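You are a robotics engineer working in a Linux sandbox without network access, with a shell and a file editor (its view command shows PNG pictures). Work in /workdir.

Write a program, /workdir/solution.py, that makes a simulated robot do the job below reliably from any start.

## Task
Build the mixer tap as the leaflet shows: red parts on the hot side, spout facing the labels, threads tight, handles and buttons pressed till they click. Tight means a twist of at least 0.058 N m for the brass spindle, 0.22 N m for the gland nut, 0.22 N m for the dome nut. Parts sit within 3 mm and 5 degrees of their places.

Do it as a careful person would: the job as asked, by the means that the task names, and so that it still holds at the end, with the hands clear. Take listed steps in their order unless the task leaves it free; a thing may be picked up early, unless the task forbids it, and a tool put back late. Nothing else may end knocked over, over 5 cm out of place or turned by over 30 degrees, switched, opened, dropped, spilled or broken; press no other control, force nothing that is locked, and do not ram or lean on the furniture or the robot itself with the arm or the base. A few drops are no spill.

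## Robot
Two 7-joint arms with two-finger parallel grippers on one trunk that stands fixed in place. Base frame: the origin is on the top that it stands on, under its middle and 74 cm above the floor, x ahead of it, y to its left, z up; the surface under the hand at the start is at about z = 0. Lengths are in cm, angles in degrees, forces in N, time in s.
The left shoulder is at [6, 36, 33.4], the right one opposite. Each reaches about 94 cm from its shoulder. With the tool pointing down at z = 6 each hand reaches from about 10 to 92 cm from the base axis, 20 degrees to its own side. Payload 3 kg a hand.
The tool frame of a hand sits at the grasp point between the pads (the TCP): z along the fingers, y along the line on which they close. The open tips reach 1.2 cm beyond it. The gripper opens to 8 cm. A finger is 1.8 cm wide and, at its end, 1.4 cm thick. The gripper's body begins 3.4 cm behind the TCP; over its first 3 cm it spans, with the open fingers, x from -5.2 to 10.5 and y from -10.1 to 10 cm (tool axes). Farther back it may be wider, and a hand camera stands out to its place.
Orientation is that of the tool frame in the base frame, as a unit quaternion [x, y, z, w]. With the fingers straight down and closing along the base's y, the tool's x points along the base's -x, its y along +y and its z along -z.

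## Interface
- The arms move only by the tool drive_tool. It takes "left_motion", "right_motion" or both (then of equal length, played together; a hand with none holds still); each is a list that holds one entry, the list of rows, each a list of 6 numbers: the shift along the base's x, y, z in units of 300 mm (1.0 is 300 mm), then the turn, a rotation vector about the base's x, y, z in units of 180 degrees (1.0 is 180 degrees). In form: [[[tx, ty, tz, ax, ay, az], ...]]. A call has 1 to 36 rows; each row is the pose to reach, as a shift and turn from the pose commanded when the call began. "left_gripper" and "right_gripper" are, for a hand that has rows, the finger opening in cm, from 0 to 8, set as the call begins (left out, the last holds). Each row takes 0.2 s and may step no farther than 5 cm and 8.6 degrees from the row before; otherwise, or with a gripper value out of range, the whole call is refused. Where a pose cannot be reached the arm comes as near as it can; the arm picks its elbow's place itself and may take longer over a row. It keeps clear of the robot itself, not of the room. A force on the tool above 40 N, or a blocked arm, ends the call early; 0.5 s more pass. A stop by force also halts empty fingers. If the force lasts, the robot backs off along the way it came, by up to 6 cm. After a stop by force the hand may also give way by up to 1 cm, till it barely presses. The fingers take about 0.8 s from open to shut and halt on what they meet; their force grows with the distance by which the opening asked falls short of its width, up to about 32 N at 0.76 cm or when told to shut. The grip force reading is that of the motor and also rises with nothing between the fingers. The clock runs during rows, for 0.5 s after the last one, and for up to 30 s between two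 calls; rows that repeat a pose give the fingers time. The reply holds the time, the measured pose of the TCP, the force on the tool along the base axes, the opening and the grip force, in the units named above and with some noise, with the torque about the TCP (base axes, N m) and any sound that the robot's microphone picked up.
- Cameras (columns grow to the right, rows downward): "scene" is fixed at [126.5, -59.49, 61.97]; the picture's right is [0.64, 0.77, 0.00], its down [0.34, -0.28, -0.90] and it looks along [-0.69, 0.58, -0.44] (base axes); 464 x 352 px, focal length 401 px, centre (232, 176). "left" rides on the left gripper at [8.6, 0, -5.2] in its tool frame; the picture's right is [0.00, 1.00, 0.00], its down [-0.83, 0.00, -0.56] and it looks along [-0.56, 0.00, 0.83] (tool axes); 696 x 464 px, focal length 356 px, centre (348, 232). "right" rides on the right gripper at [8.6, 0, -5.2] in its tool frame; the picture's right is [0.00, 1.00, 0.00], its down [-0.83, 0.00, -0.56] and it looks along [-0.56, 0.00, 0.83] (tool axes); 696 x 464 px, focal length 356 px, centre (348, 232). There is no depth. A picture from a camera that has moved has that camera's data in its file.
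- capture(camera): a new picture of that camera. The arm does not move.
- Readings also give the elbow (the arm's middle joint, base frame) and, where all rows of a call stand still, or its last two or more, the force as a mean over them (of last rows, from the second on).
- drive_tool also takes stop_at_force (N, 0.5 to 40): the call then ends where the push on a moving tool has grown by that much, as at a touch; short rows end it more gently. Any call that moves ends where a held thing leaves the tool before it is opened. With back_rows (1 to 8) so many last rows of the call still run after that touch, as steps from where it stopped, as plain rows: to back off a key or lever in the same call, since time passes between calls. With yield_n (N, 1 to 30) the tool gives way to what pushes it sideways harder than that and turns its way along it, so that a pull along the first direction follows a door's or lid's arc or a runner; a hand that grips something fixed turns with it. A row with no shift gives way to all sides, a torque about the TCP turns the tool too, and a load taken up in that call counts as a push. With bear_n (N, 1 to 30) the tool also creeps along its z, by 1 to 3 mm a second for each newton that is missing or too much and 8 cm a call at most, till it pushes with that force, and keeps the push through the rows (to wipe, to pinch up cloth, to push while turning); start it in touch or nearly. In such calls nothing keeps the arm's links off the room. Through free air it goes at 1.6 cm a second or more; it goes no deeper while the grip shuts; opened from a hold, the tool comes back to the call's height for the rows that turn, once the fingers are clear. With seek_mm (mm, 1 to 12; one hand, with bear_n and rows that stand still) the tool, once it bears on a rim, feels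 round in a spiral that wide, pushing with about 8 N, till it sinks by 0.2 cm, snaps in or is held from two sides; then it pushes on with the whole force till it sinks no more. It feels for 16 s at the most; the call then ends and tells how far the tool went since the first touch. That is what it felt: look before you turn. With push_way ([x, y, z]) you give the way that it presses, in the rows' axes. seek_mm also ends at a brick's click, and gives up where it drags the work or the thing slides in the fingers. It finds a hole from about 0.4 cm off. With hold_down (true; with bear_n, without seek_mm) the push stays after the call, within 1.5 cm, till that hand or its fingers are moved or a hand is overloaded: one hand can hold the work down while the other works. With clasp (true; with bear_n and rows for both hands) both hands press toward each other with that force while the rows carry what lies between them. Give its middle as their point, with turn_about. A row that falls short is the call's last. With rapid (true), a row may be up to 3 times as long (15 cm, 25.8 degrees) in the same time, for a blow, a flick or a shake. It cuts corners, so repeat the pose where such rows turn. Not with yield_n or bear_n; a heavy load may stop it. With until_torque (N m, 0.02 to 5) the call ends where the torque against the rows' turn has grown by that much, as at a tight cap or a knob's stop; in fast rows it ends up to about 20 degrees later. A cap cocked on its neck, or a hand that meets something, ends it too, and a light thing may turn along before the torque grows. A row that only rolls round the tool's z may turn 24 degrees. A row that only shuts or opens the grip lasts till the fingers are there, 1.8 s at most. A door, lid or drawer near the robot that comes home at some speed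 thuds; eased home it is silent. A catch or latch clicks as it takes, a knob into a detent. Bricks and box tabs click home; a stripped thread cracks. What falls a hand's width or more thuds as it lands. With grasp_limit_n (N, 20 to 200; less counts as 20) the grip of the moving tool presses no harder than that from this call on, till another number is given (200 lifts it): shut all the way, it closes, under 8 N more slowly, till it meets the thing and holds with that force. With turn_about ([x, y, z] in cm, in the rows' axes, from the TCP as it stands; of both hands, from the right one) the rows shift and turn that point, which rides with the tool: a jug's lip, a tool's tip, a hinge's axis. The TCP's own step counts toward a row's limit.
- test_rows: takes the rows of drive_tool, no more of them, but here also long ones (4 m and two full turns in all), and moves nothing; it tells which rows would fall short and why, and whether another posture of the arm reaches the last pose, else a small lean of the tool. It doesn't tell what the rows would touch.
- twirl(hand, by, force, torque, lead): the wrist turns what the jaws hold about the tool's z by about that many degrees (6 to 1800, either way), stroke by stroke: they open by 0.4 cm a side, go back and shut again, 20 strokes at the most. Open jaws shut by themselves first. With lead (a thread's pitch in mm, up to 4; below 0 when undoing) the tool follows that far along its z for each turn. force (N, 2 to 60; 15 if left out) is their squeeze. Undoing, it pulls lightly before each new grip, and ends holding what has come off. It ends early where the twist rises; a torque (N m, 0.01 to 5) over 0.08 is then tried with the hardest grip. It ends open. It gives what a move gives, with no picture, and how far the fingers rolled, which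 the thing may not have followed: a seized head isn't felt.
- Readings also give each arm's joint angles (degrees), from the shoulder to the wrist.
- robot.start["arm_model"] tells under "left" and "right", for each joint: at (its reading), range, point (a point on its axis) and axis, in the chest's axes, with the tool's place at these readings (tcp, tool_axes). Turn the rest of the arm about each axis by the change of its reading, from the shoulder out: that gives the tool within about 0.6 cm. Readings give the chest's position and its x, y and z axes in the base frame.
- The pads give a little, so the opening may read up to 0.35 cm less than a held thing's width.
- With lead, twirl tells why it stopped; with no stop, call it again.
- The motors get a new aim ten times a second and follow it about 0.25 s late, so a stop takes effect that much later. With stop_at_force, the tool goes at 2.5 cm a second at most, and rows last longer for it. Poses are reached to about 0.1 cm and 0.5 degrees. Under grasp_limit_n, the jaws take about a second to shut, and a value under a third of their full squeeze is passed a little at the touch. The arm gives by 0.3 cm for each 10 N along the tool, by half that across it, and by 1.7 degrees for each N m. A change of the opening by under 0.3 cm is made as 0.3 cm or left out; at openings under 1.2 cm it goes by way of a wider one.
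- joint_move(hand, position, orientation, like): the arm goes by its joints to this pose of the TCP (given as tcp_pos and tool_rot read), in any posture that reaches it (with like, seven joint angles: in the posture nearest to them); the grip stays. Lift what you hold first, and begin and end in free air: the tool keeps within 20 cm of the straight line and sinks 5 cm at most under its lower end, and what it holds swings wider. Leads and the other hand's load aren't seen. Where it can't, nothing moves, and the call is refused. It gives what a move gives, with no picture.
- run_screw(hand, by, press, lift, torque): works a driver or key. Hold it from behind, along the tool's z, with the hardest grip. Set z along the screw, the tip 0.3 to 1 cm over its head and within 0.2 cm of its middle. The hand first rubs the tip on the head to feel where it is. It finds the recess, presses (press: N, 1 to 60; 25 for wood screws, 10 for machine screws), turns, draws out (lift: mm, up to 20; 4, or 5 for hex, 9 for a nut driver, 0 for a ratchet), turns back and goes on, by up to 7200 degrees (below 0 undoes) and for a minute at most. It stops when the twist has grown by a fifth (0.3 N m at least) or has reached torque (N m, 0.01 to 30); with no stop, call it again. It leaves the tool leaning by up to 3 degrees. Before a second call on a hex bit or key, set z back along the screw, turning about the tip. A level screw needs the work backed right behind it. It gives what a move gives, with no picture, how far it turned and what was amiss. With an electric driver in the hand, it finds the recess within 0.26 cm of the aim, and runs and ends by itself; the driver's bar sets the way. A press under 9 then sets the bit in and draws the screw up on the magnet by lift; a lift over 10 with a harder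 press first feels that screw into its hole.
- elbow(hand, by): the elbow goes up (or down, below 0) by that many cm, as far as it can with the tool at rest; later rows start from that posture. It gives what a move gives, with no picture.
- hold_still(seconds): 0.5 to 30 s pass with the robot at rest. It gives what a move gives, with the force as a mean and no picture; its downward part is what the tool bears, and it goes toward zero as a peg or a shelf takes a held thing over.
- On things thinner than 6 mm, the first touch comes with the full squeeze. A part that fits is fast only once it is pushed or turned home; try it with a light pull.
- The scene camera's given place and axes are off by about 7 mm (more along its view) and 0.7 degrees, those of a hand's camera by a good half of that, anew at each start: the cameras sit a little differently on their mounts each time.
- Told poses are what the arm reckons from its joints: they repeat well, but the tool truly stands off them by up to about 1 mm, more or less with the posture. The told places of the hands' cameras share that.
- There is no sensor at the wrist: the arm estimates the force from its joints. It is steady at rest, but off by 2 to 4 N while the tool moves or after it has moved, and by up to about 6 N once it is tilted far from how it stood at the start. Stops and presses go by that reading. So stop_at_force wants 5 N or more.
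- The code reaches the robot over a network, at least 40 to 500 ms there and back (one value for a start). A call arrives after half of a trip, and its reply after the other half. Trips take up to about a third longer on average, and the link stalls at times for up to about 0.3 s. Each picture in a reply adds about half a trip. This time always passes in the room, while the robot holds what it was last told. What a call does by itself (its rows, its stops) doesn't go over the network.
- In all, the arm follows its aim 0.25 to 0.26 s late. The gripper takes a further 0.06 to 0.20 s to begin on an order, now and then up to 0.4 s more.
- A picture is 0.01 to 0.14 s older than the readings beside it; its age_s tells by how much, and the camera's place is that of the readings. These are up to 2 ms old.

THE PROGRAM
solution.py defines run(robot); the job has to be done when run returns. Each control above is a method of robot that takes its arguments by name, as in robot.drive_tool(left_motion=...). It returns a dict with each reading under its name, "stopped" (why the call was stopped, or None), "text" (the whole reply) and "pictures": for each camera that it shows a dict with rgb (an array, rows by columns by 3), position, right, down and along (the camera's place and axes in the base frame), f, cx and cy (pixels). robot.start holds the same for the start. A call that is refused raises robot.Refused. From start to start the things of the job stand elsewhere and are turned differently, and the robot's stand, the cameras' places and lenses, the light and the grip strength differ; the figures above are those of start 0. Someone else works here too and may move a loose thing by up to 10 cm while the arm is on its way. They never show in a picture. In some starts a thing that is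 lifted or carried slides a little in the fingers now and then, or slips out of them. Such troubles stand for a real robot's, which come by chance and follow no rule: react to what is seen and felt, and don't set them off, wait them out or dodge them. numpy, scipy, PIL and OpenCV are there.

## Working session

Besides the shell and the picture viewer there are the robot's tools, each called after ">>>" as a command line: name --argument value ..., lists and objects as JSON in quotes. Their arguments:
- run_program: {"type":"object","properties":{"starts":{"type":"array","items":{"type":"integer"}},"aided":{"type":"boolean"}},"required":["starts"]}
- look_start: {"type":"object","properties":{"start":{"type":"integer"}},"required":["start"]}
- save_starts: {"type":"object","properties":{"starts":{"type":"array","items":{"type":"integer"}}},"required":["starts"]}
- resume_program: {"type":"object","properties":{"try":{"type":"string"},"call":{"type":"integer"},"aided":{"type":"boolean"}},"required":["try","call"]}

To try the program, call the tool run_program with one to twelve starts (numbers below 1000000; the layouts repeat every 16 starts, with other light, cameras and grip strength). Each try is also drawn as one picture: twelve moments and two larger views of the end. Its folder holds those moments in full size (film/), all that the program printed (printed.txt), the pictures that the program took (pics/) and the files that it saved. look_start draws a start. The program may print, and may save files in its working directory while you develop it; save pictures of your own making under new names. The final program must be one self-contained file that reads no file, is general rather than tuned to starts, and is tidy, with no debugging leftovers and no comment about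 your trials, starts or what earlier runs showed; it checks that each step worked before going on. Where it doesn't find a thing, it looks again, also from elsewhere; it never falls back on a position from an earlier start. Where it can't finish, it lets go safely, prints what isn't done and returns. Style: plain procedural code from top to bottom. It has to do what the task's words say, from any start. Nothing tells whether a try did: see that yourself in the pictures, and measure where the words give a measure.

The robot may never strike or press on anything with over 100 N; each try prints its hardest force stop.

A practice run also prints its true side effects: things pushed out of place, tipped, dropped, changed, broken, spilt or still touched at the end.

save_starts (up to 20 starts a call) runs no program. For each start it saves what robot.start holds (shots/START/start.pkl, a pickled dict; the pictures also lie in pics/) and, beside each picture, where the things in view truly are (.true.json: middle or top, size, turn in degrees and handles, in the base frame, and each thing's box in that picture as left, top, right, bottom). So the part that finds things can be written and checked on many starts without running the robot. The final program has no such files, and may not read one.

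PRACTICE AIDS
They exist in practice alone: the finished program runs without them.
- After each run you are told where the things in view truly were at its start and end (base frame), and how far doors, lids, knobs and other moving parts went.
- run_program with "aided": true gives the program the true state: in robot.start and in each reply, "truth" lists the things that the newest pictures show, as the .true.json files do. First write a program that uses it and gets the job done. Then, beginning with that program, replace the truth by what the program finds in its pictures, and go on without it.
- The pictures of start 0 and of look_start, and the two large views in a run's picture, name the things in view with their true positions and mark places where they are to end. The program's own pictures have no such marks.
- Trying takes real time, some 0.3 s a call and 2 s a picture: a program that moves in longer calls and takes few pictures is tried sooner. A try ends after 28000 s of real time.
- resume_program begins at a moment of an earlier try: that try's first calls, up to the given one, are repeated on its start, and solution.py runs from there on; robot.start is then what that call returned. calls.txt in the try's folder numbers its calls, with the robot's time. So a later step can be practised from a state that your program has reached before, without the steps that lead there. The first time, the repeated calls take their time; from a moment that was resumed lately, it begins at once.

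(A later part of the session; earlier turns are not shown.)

```bash
cd /workdir && cat > dev/motion.py <<'EOF'
# ---------------------------------------------------------------- moving

class Trouble(Exception):
    """A step did not work out."""


def unit(v):
    v = np.asarray(v, float)
    return v / (np.linalg.norm(v, axis=-1, keepdims=True) + 1e-12)


def turn(axis, degrees):
    return Rotation.from_rotvec(unit(axis) * degrees, degrees=True).as_matrix()


def angle(a, b):
    return np.degrees(np.arccos(np.clip(unit(a) @ unit(b), -1, 1)))


def heading(v):
    return np.degrees(np.arctan2(v[1], v[0]))


def wrap(degrees):
    return (degrees + 180) % 360 - 180


def swing(a, b):
    """The shortest rotation that takes direction a to direction b."""
    axis = np.cross(a, b)
    return turn(axis if np.linalg.norm(axis) > 1e-9 else [1, 0, 0], angle(a, b))


def down(yaw=0.0, lean=0.0):
    """Fingers down, camera looking toward yaw; a positive lean raises the camera's side."""
    return turn(UP, yaw) @ turn([0, 1, 0], lean + 180)


def tcp(hand):
    return np.array(now[hand + "_tcp_pos"], float)


def tool(hand):
    return Rotation.from_quat(now[hand + "_tool_rot"]).as_matrix()


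def gap(hand):
    return now[hand + "_finger_gap"]


def note(reply):
    now.clear()
    now.update(reply)
    return reply


def resync(hand):
    aim[hand] = (tcp(hand), tool(hand))


def wrist_angle(hand, p, R):
    """Roughly what the last joint reads at this pose, on the branch in the middle of its range."""
    flat = swing(R[:, 2], -UP) @ R
    side = SIDE[hand]
    reach = heading(p[:2] - SHOULDER * [1, side])
    return wrap(side * (heading(-flat[:, 0]) - reach) - WRIST_MIDDLE) + WRIST_MIDDLE


def path(hand, start, goal, step):
    """Poses a row apart from start to goal; the wrist rolls the way that its range allows."""
    (p0, R0), (p1, R1) = start, goal
    flat0, flat1 = swing(R0[:, 2], -UP) @ R0, swing(R1[:, 2], -UP) @ R1
    roll = wrap(heading(flat1[:, 0]) - heading(flat0[:, 0]))
    side = SIDE[hand]
    sweep = wrap(heading(p1[:2] - SHOULDER * [1, side]) - heading(p0[:2] - SHOULDER * [1, side]))
    wanted = side * (wrist_angle(hand, p1, R1) - wrist_angle(hand, p0, R0)) + sweep
    if abs(roll) > 20:
        roll += 360 * round((wanted - roll) / 360)
    lean = angle(R0[:, 2], R1[:, 2])
    count = int(max(1, np.ceil(np.linalg.norm(p1 - p0) / step), np.ceil(np.hypot(roll, lean) / 8.0)))
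    while True:
        poses = [(p0 + (p1 - p0) * s, swing(-UP, R0[:, 2] * (1 - s) + R1[:, 2] * s) @ turn(UP, roll * s) @ flat0)
                 for s in np.arange(count + 1) / count]
        steps = [Rotation.from_matrix(a[1] @ b[1].T).magnitude() for a, b in zip(poses, poses[1:])]
        if np.degrees(max(steps)) < 8.5:
            return poses[1:]
        count += 1


def play(robot, poses, grips=None, **options):
    """Plays rows of poses ({hand: [(position, rotation)]}); False if that ended early."""
    count = max(len(rows) for rows in poses.values())
    poses = {hand: rows + rows[-1:] * (count - len(rows)) for hand, rows in poses.items()}
    for first in range(0, count, 20):
        call = dict(options)
        for hand, rows in poses.items():
            p0, R0 = aim[hand]
            call[hand + "_motion"] = [[
                [*((p - p0) / 30), *(Rotation.from_matrix(R @ R0.T).as_rotvec() / np.pi)]
                for p, R in rows[first:first + 20]]]
            if grips and grips.get(hand) is not None:
                call[hand + "_gripper"] = float(np.clip(grips[hand], 0, 8))
        reply = note(robot.drive_tool(**call))
        done = not reply["stopped"] and "out of reach" not in reply["text"]
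        for hand, rows in poses.items():
            p, R = rows[first:first + 20][-1]
            if not done or "bear_n" in options:
                way = unit(p - aim[hand][0]) if np.linalg.norm(p - aim[hand][0]) > 1e-6 else R[:, 2]
                p = p + way * ((tcp(hand) - p) @ way)
            aim[hand] = (p, R)
            if np.linalg.norm(tcp(hand) - p) > 0.3 or Rotation.from_matrix(tool(hand) @ R.T).magnitude() > 0.02:
                resync(hand)
            elif np.linalg.norm(now[hand + "_force"]) < 5:
                drift = Rotation.from_matrix(tool(hand) @ R.T).as_rotvec()
                aim[hand] = (p + 0.2 * (tcp(hand) - p), Rotation.from_rotvec(0.2 * drift).as_matrix() @ R)
        if not done:
            return False
    return True


def route(hand, goals, step=4.8):
    poses = [aim[hand]]
    for p, R in goals:
        poses += path(hand, poses[-1], (np.asarray(p, float), poses[-1][1] if R is None else R), step)
    return poses[1:]


def move(robot, hand, p, R=None, grip=None, step=4.8, **options):
    return play(robot, {hand: route(hand, [(p, R)], step)}, {hand: grip}, **options)


def shift(robot, hand, by, grip=None, step=4.8, **options):
    return move(robot, hand, aim[hand][0] + by, None, grip, step, **options)


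def jaws(robot, hand, opening, force=200):
    play(robot, {hand: [aim[hand]]}, {hand: opening}, grasp_limit_n=force)
    return gap(hand)

EOF
cat > dev/head0.py <<'EOF'
import numpy as np, cv2, pickle, time
from scipy.spatial.transform import Rotation
UP=np.array([0,0,1.]); SIDE={'left':1,'right':-1}; SHOULDER=np.array([6.,36]); WRIST_MIDDLE=-52
now={}; aim={}
def shot(robot,cam,name):
    r=robot.capture(camera=cam)
    pickle.dump({'pic':r['pictures'][cam],'truth':r.get('truth'),'r':{k:v for k,v in now.items() if k!='pictures'}},open(name+'.pkl','wb'))
    return r
def b(h,tag=''):
    r=now
    known=('t:','left_','right_','chest','left joints','right joints')
    extra=' | '.join(l[:110] for l in r['text'].split('\n') if not l.startswith(known))
    e=Rotation.from_matrix(tool(h)@down().T).as_euler('xyz',degrees=True).round(1).tolist()
    print(tag,'t',r['t'],h[0],r[h+'_tcp_pos'],e,'F',r[h+'_force'],'Tz',r[h+'_torque'][2],'gap',r[h+'_finger_gap'],r[h+'_grasp_force'],'q7',r[h+'_joint angles'][6],extra)
def truth(robot,names,cam,r=None):
    r=r or robot.capture(camera=cam)
    t=r['truth']; t=t['things'] if isinstance(t,dict) else t
    for x in t:
        if any(n in x['name'] for n in names) and x['centre'][2]>4: print('   TRUE',x['name'],x.get('centre'),x.get('yaw'),x.get('tilt'))
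EOF
cat > dev/e9h.py <<'EOF'
X,Y=50.42,-11.17
def pick(robot,h,p,g,lim=200,R=None):
    R=down(0) if R is None else R
    play(robot,{h:route(h,[([p[0],p[1],20],R),([p[0],p[1],p[2]+3],R)])},{h:g})
    move(robot,h,p,R,step=1,stop_at_force=8)
    jaws(robot,h,0,lim); b(h,'grip')
    move(robot,h,[p[0],p[1],20])
def over(robot,h,z,x=X,y=Y,R=None):
    R=down(0) if R is None else R
    play(robot,{h:route(h,[([x,y,20],R),([x,y,z],R)])})
def begin(robot):
    note(robot.hold_still(seconds=.5)); resync('left'); resync('right')
def tw(robot,h,names,**kw):
    r=note(robot.twirl(hand=h,**kw)); resync(h); b(h,'twirl'); truth(robot,names,h); return 'stopped:' in r['text']
def bear(robot,h,f,n=8,**kw):
    play(robot,{h:[aim[h]]*n},bear_n=f,**kw); b(h,'bear%d'%f)
EOF
cat > dev/e9.py <<'EOF'
def run(robot):
    begin(robot); h='left'
    move(robot,'right',[45,-42,30])
    play(robot,{h:[(aim[h][0],turn(UP,8*k)@aim[h][1]) for k in range(1,15)]},{h:5}); b(h)
    move(robot,h,[X,Y,9.3],down(30),step=1); b(h)
    for k in range(5):
        if tw(robot,h,['gland'],by=360,force=25,torque=0.26,lead=2.0): break
    for t in (.3,.35,.4): tw(robot,h,['gland'],by=60,force=25,torque=t,lead=2.0)
    shift(robot,h,[0,0,10],grip=5); b(h); truth(robot,['gland','spindle','body'],h,shot(robot,h,'g_done'))
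    pick(robot,h,[34.9,25.2,2.3],7); shot(robot,h,'h_held')
    over(robot,h,15.2); truth(robot,['handle'],h)
    shift(robot,h,[0,0,-3],step=.3,stop_at_force=6); b(h,'in'); truth(robot,['handle'],h)
    for f in (10,18,28): bear(robot,h,f); truth(robot,['handle'],h)
    jaws(robot,h,7); shift(robot,h,[0,0,7]); truth(robot,['handle','spindle'],h,shot(robot,h,'h_done'))
    pick(robot,h,[71.4,19.7,2.5],4); shot(robot,h,'b_held')
    over(robot,h,16.2); truth(robot,['button'],h)
    shift(robot,h,[0,0,-3],step=.3,stop_at_force=6); b(h,'in'); truth(robot,['button'],h)
    for f in (10,18,28): bear(robot,h,f); truth(robot,['button'],h)
    jaws(robot,h,4); shift(robot,h,[0,0,7]); truth(robot,['handle','button'],h,shot(robot,h,'b_done'))
EOF
cat dev/head0.py dev/motion.py dev/e9h.py dev/e9.py > solution.py
```

```text
(no output)
```

>>> resume_program --try "009_start0" --call 154 --aided true

```text
start 0: the program ran to its end; ended at 513 s after 58 calls; force stops 0; side effects: none; picture: runs/011_start0/film.png
truly, at the start (base frame, cm): red jumper valve middle [59.3, 18.1, 2.5], turned -21.0 degrees; brass washer middle [67.0, -28.5, 2.2], turned 90.0 degrees; cone packing middle [59.5, -35.0, 2.3], turned 90.0 degrees; black jumper valve middle [53.9, -28.5, 2.5], turned 155.0 degrees; brass washer middle [67.0, 26.5, 2.2], turned 90.0 degrees; cone packing middle [59.5, 33.0, 2.3], turned 90.0 degrees; spout seal middle [67.0, -35.0, 2.2], turned 90.0 degrees; swivel spout middle [65.7, 0.1, 2.9], turned -105.0 degrees; brass spindle middle [43.5, -34.1, 1.7], turned 168.0 degrees; gland nut middle [54.5, -34.5, 2.0], turned -150.0 degrees; fluted handle middle [64.0, -23.3, 2.6], turned 96.0 degrees; red index button middle [71.4, 19.7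, 1.7], turned 177.0 degrees; brass spindle middle [65.6, 9.6, 1.7], turned 110.0 degrees; gland nut middle [51.3, 19.6, 2.0], turned 91.0 degrees; fluted handle middle [34.9, 25.2, 1.7], turned -141.0 degrees; blue index button middle [47.4, -27.7, 1.7], turned 146.0 degrees
truly, at the end (base frame, cm): red jumper valve middle [59.3, 18.1, 2.5], turned -21.0 degrees; brass washer middle [67.0, -28.5, 2.2], turned 90.0 degrees; cone packing middle [59.5, -35.0, 2.3], turned 90.0 degrees; spout seal middle [67.0, -35.0, 2.2], turned 90.0 degrees; swivel spout middle [65.6, 0.1, 2.9], turned -105.0 degrees; gland nut middle [54.5, -34.5, 2.0], turned -150.0 degrees; fluted handle middle [64.0, -23.3, 2.6], turned 96.0 degrees; red index button middle [50.4, -11.2, 13.6], turned 176.0 degrees; brass spindle middle [65.6, 9.6, 1.7], turned 110.0 degrees; gland nut middle [50.4, -11.2, 8.1], turned 80.0 degrees; fluted handle middle [50.4, -11.2, 11.6], turned -140.0 degrees; blue index button middle [47.4, -27.7, 1.7], turned 146.0 degrees; dome nut middle [61.0, 27.8, 1.9], turned -60.0 degrees; mixer body middle [50.5, -1.1, 5.9], turned 90.0 degrees; tap board middle [55.5, -1.0, 1.6], turned 90.0 degrees; tap leaflet middle [25.6, -11.1, 13.3], turned 92.0 degrees
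RUE gland nut [50.4, -11.2, 8.1] 81.0 0
twirl t 453.9 l [50.5, -11.15, 8.59] [-0.0, -0.3, -177.3] F [-1.0, 0.8, -0.3] Tz 0.2 gap 5.54 0.0 q7 -110.4 fingers rolled: 1.0 | strokes: 2 | stopped: the twist at the wrist rose to the torque asked for
   TRUE gland nut [50.4, -11.2, 8.1] 80.0 0
 t 455.6 l [50.42, -11.16, 18.66] [-0.0, -0.3, -177.3] F [-2.0, 1.3, -0.2] Tz 0.15 gap 5.04 0.1 q7 -114.3 
   TRUE brass spindle [50.4, -11.2, 9.1] -52.0 0
   TRUE gland nut [50.4, -11.2, 8.1] 80.0 0
   TRUE mixer body [50.4, -1.0, 5.9] 90.0 0
grip t 467.0 l [34.9, 25.17, 2.3] [0.0, 0.2, 0.0] F [-1.8, 1.7, 0.3] Tz 0.1 gap 4.81 31.3 q7 64.9 
   TRUE fluted handle [50.5, -11.1, 14.6] -141.0 0
in t 476.2 l [50.42, -11.22, 12.29] [0.1, -0.0, 0.1] F [-1.8, 1.7, 0.9] Tz -0.08 gap 4.81 31.6 q7 70.0 stopped in row 10 (left hand): the force on the tool changed by as much as was asked; the commanded pose now l
   TRUE fluted handle [50.4, -11.2, 11.7] -141.0 0
bear10 t 478.8 l [50.44, -11.23, 12.27] [0.1, -0.1, 0.1] F [-4.6, 5.0, 11.6] Tz -0.03 gap 4.81 31.5 q7 70.0 
   TRUE fluted handle [50.4, -11.2, 11.7] -141.0 0
bear18 t 481.4 l [50.46, -11.23, 12.25] [-0.0, -0.3, 0.1] F [-4.2, 5.2, 17.1] Tz -0.04 gap 4.81 31.8 q7 70.1 
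   TRUE fluted handle [50.5, -11.2, 11.7] -141.0 0
bear28 t 484.1 l [50.46, -11.18, 12.03] [0.1, -0.3, 0.1] F [-6.5, 8.0, 25.8] Tz 0.17 gap 4.83 32.1 q7 70.3 heard: snap
   TRUE fluted handle [50.4, -11.2, 11.6] -141.0 0
   TRUE fluted handle [50.4, -11.2, 11.6] -141.0 0
grip t 493.7 l [71.42, 19.63, 2.45] [-0.0, 0.2, -0.1] F [-2.1, 0.4, 0.1] Tz 0.13 gap 2.08 31.8 q7 36.7 
   TRUE red index button [50.4, -11.2, 15.4] 177.0 0
in t 500.8 l [50.47, -11.21, 14.51] [-0.1, 0.2, -0.1] F [-0.6, 1.2, 0.8] Tz 0.09 gap 2.08 31.4 q7 68.1 stopped in row 8 (left hand): the force on the tool changed by as much as was asked; the commanded pose now li
   TRUE red index button [50.5, -11.2, 13.7] 177.0 0
bear10 t 503.4 l [50.47, -11.22, 14.51] [-0.0, 0.0, -0.1] F [-1.0, 2.5, 10.3] Tz 0.05 gap 2.08 31.9 q7 68.2 
   TRUE red index button [50.5, -11.2, 13.7] 177.0 0
bear18 t 506.1 l [50.48, -11.24, 14.5] [-0.0, 0.0, -0.1] F [-2.4, 4.9, 16.7] Tz 0.02 gap 2.08 32.0 q7 68.2 
   TRUE red index button [50.5, -11.2, 13.7] 177.0 0
bear28 t 508.7 l [50.48, -11.26, 14.5] [0.1, 0.0, -0.2] F [-4.8, 8.2, 27.1] Tz 0.02 gap 2.08 32.6 q7 68.1 
   TRUE red index button [50.5, -11.3, 13.7] 177.0 0
   TRUE red index button [50.4, -11.2, 13.6] 176.0 0
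   TRUE fluted handle [50.4, -11.2, 11.6] -140.0 0
```

```bash
cd /workdir; cat runs/011_start0/printed.txt | cut -c1-300
```

```text
 t 311.2 l [50.41, -11.05, 10.97] [-0.4, 0.3, -157.7] F [-1.9, 0.2, -0.4] Tz 0.08 gap 5.02 0.0 q7 -93.3 
 t 317.4 l [50.4, -11.22, 9.3] [0.1, -0.0, 30.1] F [-0.9, 0.2, -0.2] Tz -0.01 gap 5.02 0.0 q7 75.6 
twirl t 338.1 l [50.39, -11.18, 9.08] [-0.1, 0.1, -150.2] F [0.0, -0.4, 0.2] Tz 0.14 gap 5.69 0.1 q7 -85.5 fingers rolled: 360.0 | strokes: 3
   TRUE gland nut [50.4, -11.2, 8.5] 88.0 0
twirl t 368.8 l [50.39, -11.19, 8.84] [-0.5, 0.0, -150.5] F [-1.2, 1.0, -0.2] Tz 0.22 gap 5.69 0.0 q7 -86.1 fingers rolled: 360.0 | strokes: 4
   TRUE gland nut [50.4, -11.2, 8.3] 87.0 0
twirl t 399.6 l [50.39, -11.2, 8.73] [-0.8, 0.1, -150.9] F [-1.1, 0.3, 0.2] Tz 0.12 gap 5.69 0.0 q7 -86.3 fingers rolled: 360.0 | strokes: 4
   TRUE gland nut [50.4, -11.2, 8.1] 86.0 0
twirl t 412.8 l [50.4, -11.2, 8.69] [-0.5, -0.4, -155.4] F [-0.9, 1.1, 0.0] Tz 0.11 gap 5.63 0.0 q7 -90.7 fingers rolled: 2.0 | strokes: 2 | stopped: the twist at the wrist rose to the torque asked for
   TRUE gland nut [50.4, -11.2, 8.1] 85.0 0
twirl t 427.6 l [50.38, -11.18, 8.63] [-0.0, -0.3, -174.2] F [-1.5, 0.5, -0.4] Tz -0.03 gap 5.65 0.1 q7 -107.4 fingers rolled: 17.0 | strokes: 2 | stopped: the twist at the wrist rose to the torque asked for
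   TRUE gland nut [50.4, -11.2, 8.1] 82.0 0
twirl t 440.8 l [50.42, -11.18, 8.59] [-0.0, -0.5, -176.1] F [-2.0, 1.1, 0.7] Tz 0.11 gap 5.54 0.1 q7 -109.3 fingers rolled: 1.0 | strokes: 2 | stopped: the twist at the wrist rose to the torque asked for
   TRUE gland nut [50.4, -11.2, 8.1] 81.0 0
twirl t 453.9 l [50.5, -11.15, 8.59] [-0.0, -0.3, -177.3] F [-1.0, 0.8, -0.3] Tz 0.2 gap 5.54 0.0 q7 -110.4 fingers rolled: 1.0 | strokes: 2 | stopped: the twist at the wrist rose to the torque asked for
   TRUE gland nut [50.4, -11.2, 8.1] 80.0 0
 t 455.6 l [50.42, -11.16, 18.66] [-0.0, -0.3, -177.3] F [-2.0, 1.3, -0.2] Tz 0.15 gap 5.04 0.1 q7 -114.3 
   TRUE brass spindle [50.4, -11.2, 9.1] -52.0 0
   TRUE gland nut [50.4, -11.2, 8.1] 80.0 0
   TRUE mixer body [50.4, -1.0, 5.9] 90.0 0
grip t 467.0 l [34.9, 25.17, 2.3] [0.0, 0.2, 0.0] F [-1.8, 1.7, 0.3] Tz 0.1 gap 4.81 31.3 q7 64.9 
   TRUE fluted handle [50.5, -11.1, 14.6] -141.0 0
in t 476.2 l [50.42, -11.22, 12.29] [0.1, -0.0, 0.1] F [-1.8, 1.7, 0.9] Tz -0.08 gap 4.81 31.6 q7 70.0 stopped in row 10 (left hand): the force on the tool changed by as much as was asked; the commanded pose now l
   TRUE fluted handle [50.4, -11.2, 11.7] -141.0 0
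bear10 t 478.8 l [50.44, -11.23, 12.27] [0.1, -0.1, 0.1] F [-4.6, 5.0, 11.6] Tz -0.03 gap 4.81 31.5 q7 70.0 
   TRUE fluted handle [50.4, -11.2, 11.7] -141.0 0
bear18 t 481.4 l [50.46, -11.23, 12.25] [-0.0, -0.3, 0.1] F [-4.2, 5.2, 17.1] Tz -0.04 gap 4.81 31.8 q7 70.1 
   TRUE fluted handle [50.5, -11.2, 11.7] -141.0 0
bear28 t 484.1 l [50.46, -11.18, 12.03] [0.1, -0.3, 0.1] F [-6.5, 8.0, 25.8] Tz 0.17 gap 4.83 32.1 q7 70.3 heard: snap
   TRUE fluted handle [50.4, -11.2, 11.6] -141.0 0
   TRUE fluted handle [50.4, -11.2, 11.6] -141.0 0
grip t 493.7 l [71.42, 19.63, 2.45] [-0.0, 0.2, -0.1] F [-2.1, 0.4, 0.1] Tz 0.13 gap 2.08 31.8 q7 36.7 
   TRUE red index button [50.4, -11.2, 15.4] 177.0 0
in t 500.8 l [50.47, -11.21, 14.51] [-0.1, 0.2, -0.1] F [-0.6, 1.2, 0.8] Tz 0.09 gap 2.08 31.4 q7 68.1 stopped in row 8 (left hand): the force on the tool changed by as much as was asked; the commanded pose now li
   TRUE red index button [50.5, -11.2, 13.7] 177.0 0
bear10 t 503.4 l [50.47, -11.22, 14.51] [-0.0, 0.0, -0.1] F [-1.0, 2.5, 10.3] Tz 0.05 gap 2.08 31.9 q7 68.2 
   TRUE red index button [50.5, -11.2, 13.7] 177.0 0
bear18 t 506.1 l [50.48, -11.24, 14.5] [-0.0, 0.0, -0.1] F [-2.4, 4.9, 16.7] Tz 0.02 gap 2.08 32.0 q7 68.2 
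   TRUE red index button [50.5, -11.2, 13.7] 177.0 0
bear28 t 508.7 l [50.48, -11.26, 14.5] [0.1, 0.0, -0.2] F [-4.8, 8.2, 27.1] Tz 0.02 gap 2.08 32.6 q7 68.1 
   TRUE red index button [50.5, -11.3, 13.7] 177.0 0
   TRUE red index button [50.4, -11.2, 13.6] 176.0 0
   TRUE fluted handle [50.4, -11.2, 11.6] -140.0 0
```

```bash
cd /workdir; ls; ls dev runs; cat dev/head0.py dev/motion.py dev/e9h.py dev/e9.py
```

```text
dev
pics
runs
shots
solution.py
start0
v
dev:
ba.py
e1.py
e2.py
e3.py
e4.py
e5.py
e6.py
e7.py
e7h.py
e8.py
e9.py
e9h.py
head0.py
lib0.py
m1.py
m2.py
mont.py
motion.py
t1.py
vis0.py

runs:
002_start0
003_start0
004_start0
005_start0
006_start0
007_start0
008_start0
009_start0
010_start0
011_start0
import numpy as np, cv2, pickle, time
from scipy.spatial.transform import Rotation
UP=np.array([0,0,1.]); SIDE={'left':1,'right':-1}; SHOULDER=np.array([6.,36]); WRIST_MIDDLE=-52
now={}; aim={}
def shot(robot,cam,name):
    r=robot.capture(camera=cam)
    pickle.dump({'pic':r['pictures'][cam],'truth':r.get('truth'),'r':{k:v for k,v in now.items() if k!='pictures'}},open(name+'.pkl','wb'))
    return r
def b(h,tag=''):
    r=now
    known=('t:','left_','right_','chest','left joints','right joints')
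    extra=' | '.join(l[:110] for l in r['text'].split('\n') if not l.startswith(known))
    e=Rotation.from_matrix(tool(h)@down().T).as_euler('xyz',degrees=True).round(1).tolist()
    print(tag,'t',r['t'],h[0],r[h+'_tcp_pos'],e,'F',r[h+'_force'],'Tz',r[h+'_torque'][2],'gap',r[h+'_finger_gap'],r[h+'_grasp_force'],'q7',r[h+'_joint angles'][6],extra)
def truth(robot,names,cam,r=None):
    r=r or robot.capture(camera=cam)
    t=r['truth']; t=t['things'] if isinstance(t,dict) else t
    for x in t:
        if any(n in x['name'] for n in names) and x['centre'][2]>4: print('   TRUE',x['name'],x.get('centre'),x.get('yaw'),x.get('tilt'))
# ---------------------------------------------------------------- moving

class Trouble(Exception):
    """A step did not work out."""


def unit(v):
    v = np.asarray(v, float)
    return v / (np.linalg.norm(v, axis=-1, keepdims=True) + 1e-12)


def turn(axis, degrees):
    return Rotation.from_rotvec(unit(axis) * degrees, degrees=True).as_matrix()


def angle(a, b):
    return np.degrees(np.arccos(np.clip(unit(a) @ unit(b), -1, 1)))


def heading(v):
    return np.degrees(np.arctan2(v[1], v[0]))


def wrap(degrees):
    return (degrees + 180) % 360 - 180


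def swing(a, b):
    """The shortest rotation that takes direction a to direction b."""
    axis = np.cross(a, b)
    return turn(axis if np.linalg.norm(axis) > 1e-9 else [1, 0, 0], angle(a, b))


def down(yaw=0.0, lean=0.0):
    """Fingers down, camera looking toward yaw; a positive lean raises the camera's side."""
    return turn(UP, yaw) @ turn([0, 1, 0], lean + 180)


def tcp(hand):
    return np.array(now[hand + "_tcp_pos"], float)


def tool(hand):
    return Rotation.from_quat(now[hand + "_tool_rot"]).as_matrix()


def gap(hand):
    return now[hand + "_finger_gap"]


def note(reply):
    now.clear()
    now.update(reply)
    return reply


def resync(hand):
    aim[hand] = (tcp(hand), tool(hand))


def wrist_angle(hand, p, R):
    """Roughly what the last joint reads at this pose, on the branch in the middle of its range."""
    flat = swing(R[:, 2], -UP) @ R
    side = SIDE[hand]
    reach = heading(p[:2] - SHOULDER * [1, side])
    return wrap(side * (heading(-flat[:, 0]) - reach) - WRIST_MIDDLE) + WRIST_MIDDLE


def path(hand, start, goal, step):
    """Poses a row apart from start to goal; the wrist rolls the way that its range allows."""
    (p0, R0), (p1, R1) = start, goal
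    flat0, flat1 = swing(R0[:, 2], -UP) @ R0, swing(R1[:, 2], -UP) @ R1
    roll = wrap(heading(flat1[:, 0]) - heading(flat0[:, 0]))
    side = SIDE[hand]
    sweep = wrap(heading(p1[:2] - SHOULDER * [1, side]) - heading(p0[:2] - SHOULDER * [1, side]))
    wanted = side * (wrist_angle(hand, p1, R1) - wrist_angle(hand, p0, R0)) + sweep
    if abs(roll) > 20:
        roll += 360 * round((wanted - roll) / 360)
    lean = angle(R0[:, 2], R1[:, 2])
    count = int(max(1, np.ceil(np.linalg.norm(p1 - p0) / step), np.ceil(np.hypot(roll, lean) / 8.0)))
    while True:
        poses = [(p0 + (p1 - p0) * s, swing(-UP, R0[:, 2] * (1 - s) + R1[:, 2] * s) @ turn(UP, roll * s) @ flat0)
                 for s in np.arange(count + 1) / count]
        steps = [Rotation.from_matrix(a[1] @ b[1].T).magnitude() for a, b in zip(poses, poses[1:])]
        if np.degrees(max(steps)) < 8.5:
            return poses[1:]
        count += 1


def play(robot, poses, grips=None, **options):
    """Plays rows of poses ({hand: [(position, rotation)]}); False if that ended early."""
    count = max(len(rows) for rows in poses.values())
    poses = {hand: rows + rows[-1:] * (count - len(rows)) for hand, rows in poses.items()}
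    for first in range(0, count, 20):
        call = dict(options)
        for hand, rows in poses.items():
            p0, R0 = aim[hand]
            call[hand + "_motion"] = [[
                [*((p - p0) / 30), *(Rotation.from_matrix(R @ R0.T).as_rotvec() / np.pi)]
                for p, R in rows[first:first + 20]]]
            if grips and grips.get(hand) is not None:
                call[hand + "_gripper"] = float(np.clip(grips[hand], 0, 8))
        reply = note(robot.drive_tool(**call))
        done = not reply["stopped"] and "out of reach" not in reply["text"]
        for hand, rows in poses.items():
            p, R = rows[first:first + 20][-1]
            if not done or "bear_n" in options:
                way = unit(p - aim[hand][0]) if np.linalg.norm(p - aim[hand][0]) > 1e-6 else R[:, 2]
                p = p + way * ((tcp(hand) - p) @ way)
            aim[hand] = (p, R)
            if np.linalg.norm(tcp(hand) - p) > 0.3 or Rotation.from_matrix(tool(hand) @ R.T).magnitude() > 0.02:
                resync(hand)
            elif np.linalg.norm(now[hand + "_force"]) < 5:
                drift = Rotation.from_matrix(tool(hand) @ R.T).as_rotvec()
                aim[hand] = (p + 0.2 * (tcp(hand) - p), Rotation.from_rotvec(0.2 * drift).as_matrix() @ R)
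        if not done:
            return False
    return True


def route(hand, goals, step=4.8):
    poses = [aim[hand]]
    for p, R in goals:
        poses += path(hand, poses[-1], (np.asarray(p, float), poses[-1][1] if R is None else R), step)
    return poses[1:]


def move(robot, hand, p, R=None, grip=None, step=4.8, **options):
    return play(robot, {hand: route(hand, [(p, R)], step)}, {hand: grip}, **options)


def shift(robot, hand, by, grip=None, step=4.8, **options):
    return move(robot, hand, aim[hand][0] + by, None, grip, step, **options)


def jaws(robot, hand, opening, force=200):
    play(robot, {hand: [aim[hand]]}, {hand: opening}, grasp_limit_n=force)
    return gap(hand)

X,Y=50.42,-11.17
def pick(robot,h,p,g,lim=200,R=None):
    R=down(0) if R is None else R
    play(robot,{h:route(h,[([p[0],p[1],20],R),([p[0],p[1],p[2]+3],R)])},{h:g})
    move(robot,h,p,R,step=1,stop_at_force=8)
    jaws(robot,h,0,lim); b(h,'grip')
    move(robot,h,[p[0],p[1],20])
def over(robot,h,z,x=X,y=Y,R=None):
    R=down(0) if R is None else R
    play(robot,{h:route(h,[([x,y,20],R),([x,y,z],R)])})
def begin(robot):
    note(robot.hold_still(seconds=.5)); resync('left'); resync('right')
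def tw(robot,h,names,**kw):
    r=note(robot.twirl(hand=h,**kw)); resync(h); b(h,'twirl'); truth(robot,names,h); return 'stopped:' in r['text']
def bear(robot,h,f,n=8,**kw):
    play(robot,{h:[aim[h]]*n},bear_n=f,**kw); b(h,'bear%d'%f)
def run(robot):
    begin(robot); h='left'
    move(robot,'right',[45,-42,30])
    play(robot,{h:[(aim[h][0],turn(UP,8*k)@aim[h][1]) for k in range(1,15)]},{h:5}); b(h)
    move(robot,h,[X,Y,9.3],down(30),step=1); b(h)
    for k in range(5):
        if tw(robot,h,['gland'],by=360,force=25,torque=0.26,lead=2.0): break
    for t in (.3,.35,.4): tw(robot,h,['gland'],by=60,force=25,torque=t,lead=2.0)
    shift(robot,h,[0,0,10],grip=5); b(h); truth(robot,['gland','spindle','body'],h,shot(robot,h,'g_done'))
    pick(robot,h,[34.9,25.2,2.3],7); shot(robot,h,'h_held')
    over(robot,h,15.2); truth(robot,['handle'],h)
    shift(robot,h,[0,0,-3],step=.3,stop_at_force=6); b(h,'in'); truth(robot,['handle'],h)
    for f in (10,18,28): bear(robot,h,f); truth(robot,['handle'],h)
    jaws(robot,h,7); shift(robot,h,[0,0,7]); truth(robot,['handle','spindle'],h,shot(robot,h,'h_done'))
    pick(robot,h,[71.4,19.7,2.5],4); shot(robot,h,'b_held')
    over(robot,h,16.2); truth(robot,['button'],h)
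    shift(robot,h,[0,0,-3],step=.3,stop_at_force=6); b(h,'in'); truth(robot,['button'],h)
    for f in (10,18,28): bear(robot,h,f); truth(robot,['button'],h)
    jaws(robot,h,4); shift(robot,h,[0,0,7]); truth(robot,['handle','button'],h,shot(robot,h,'b_done'))
```

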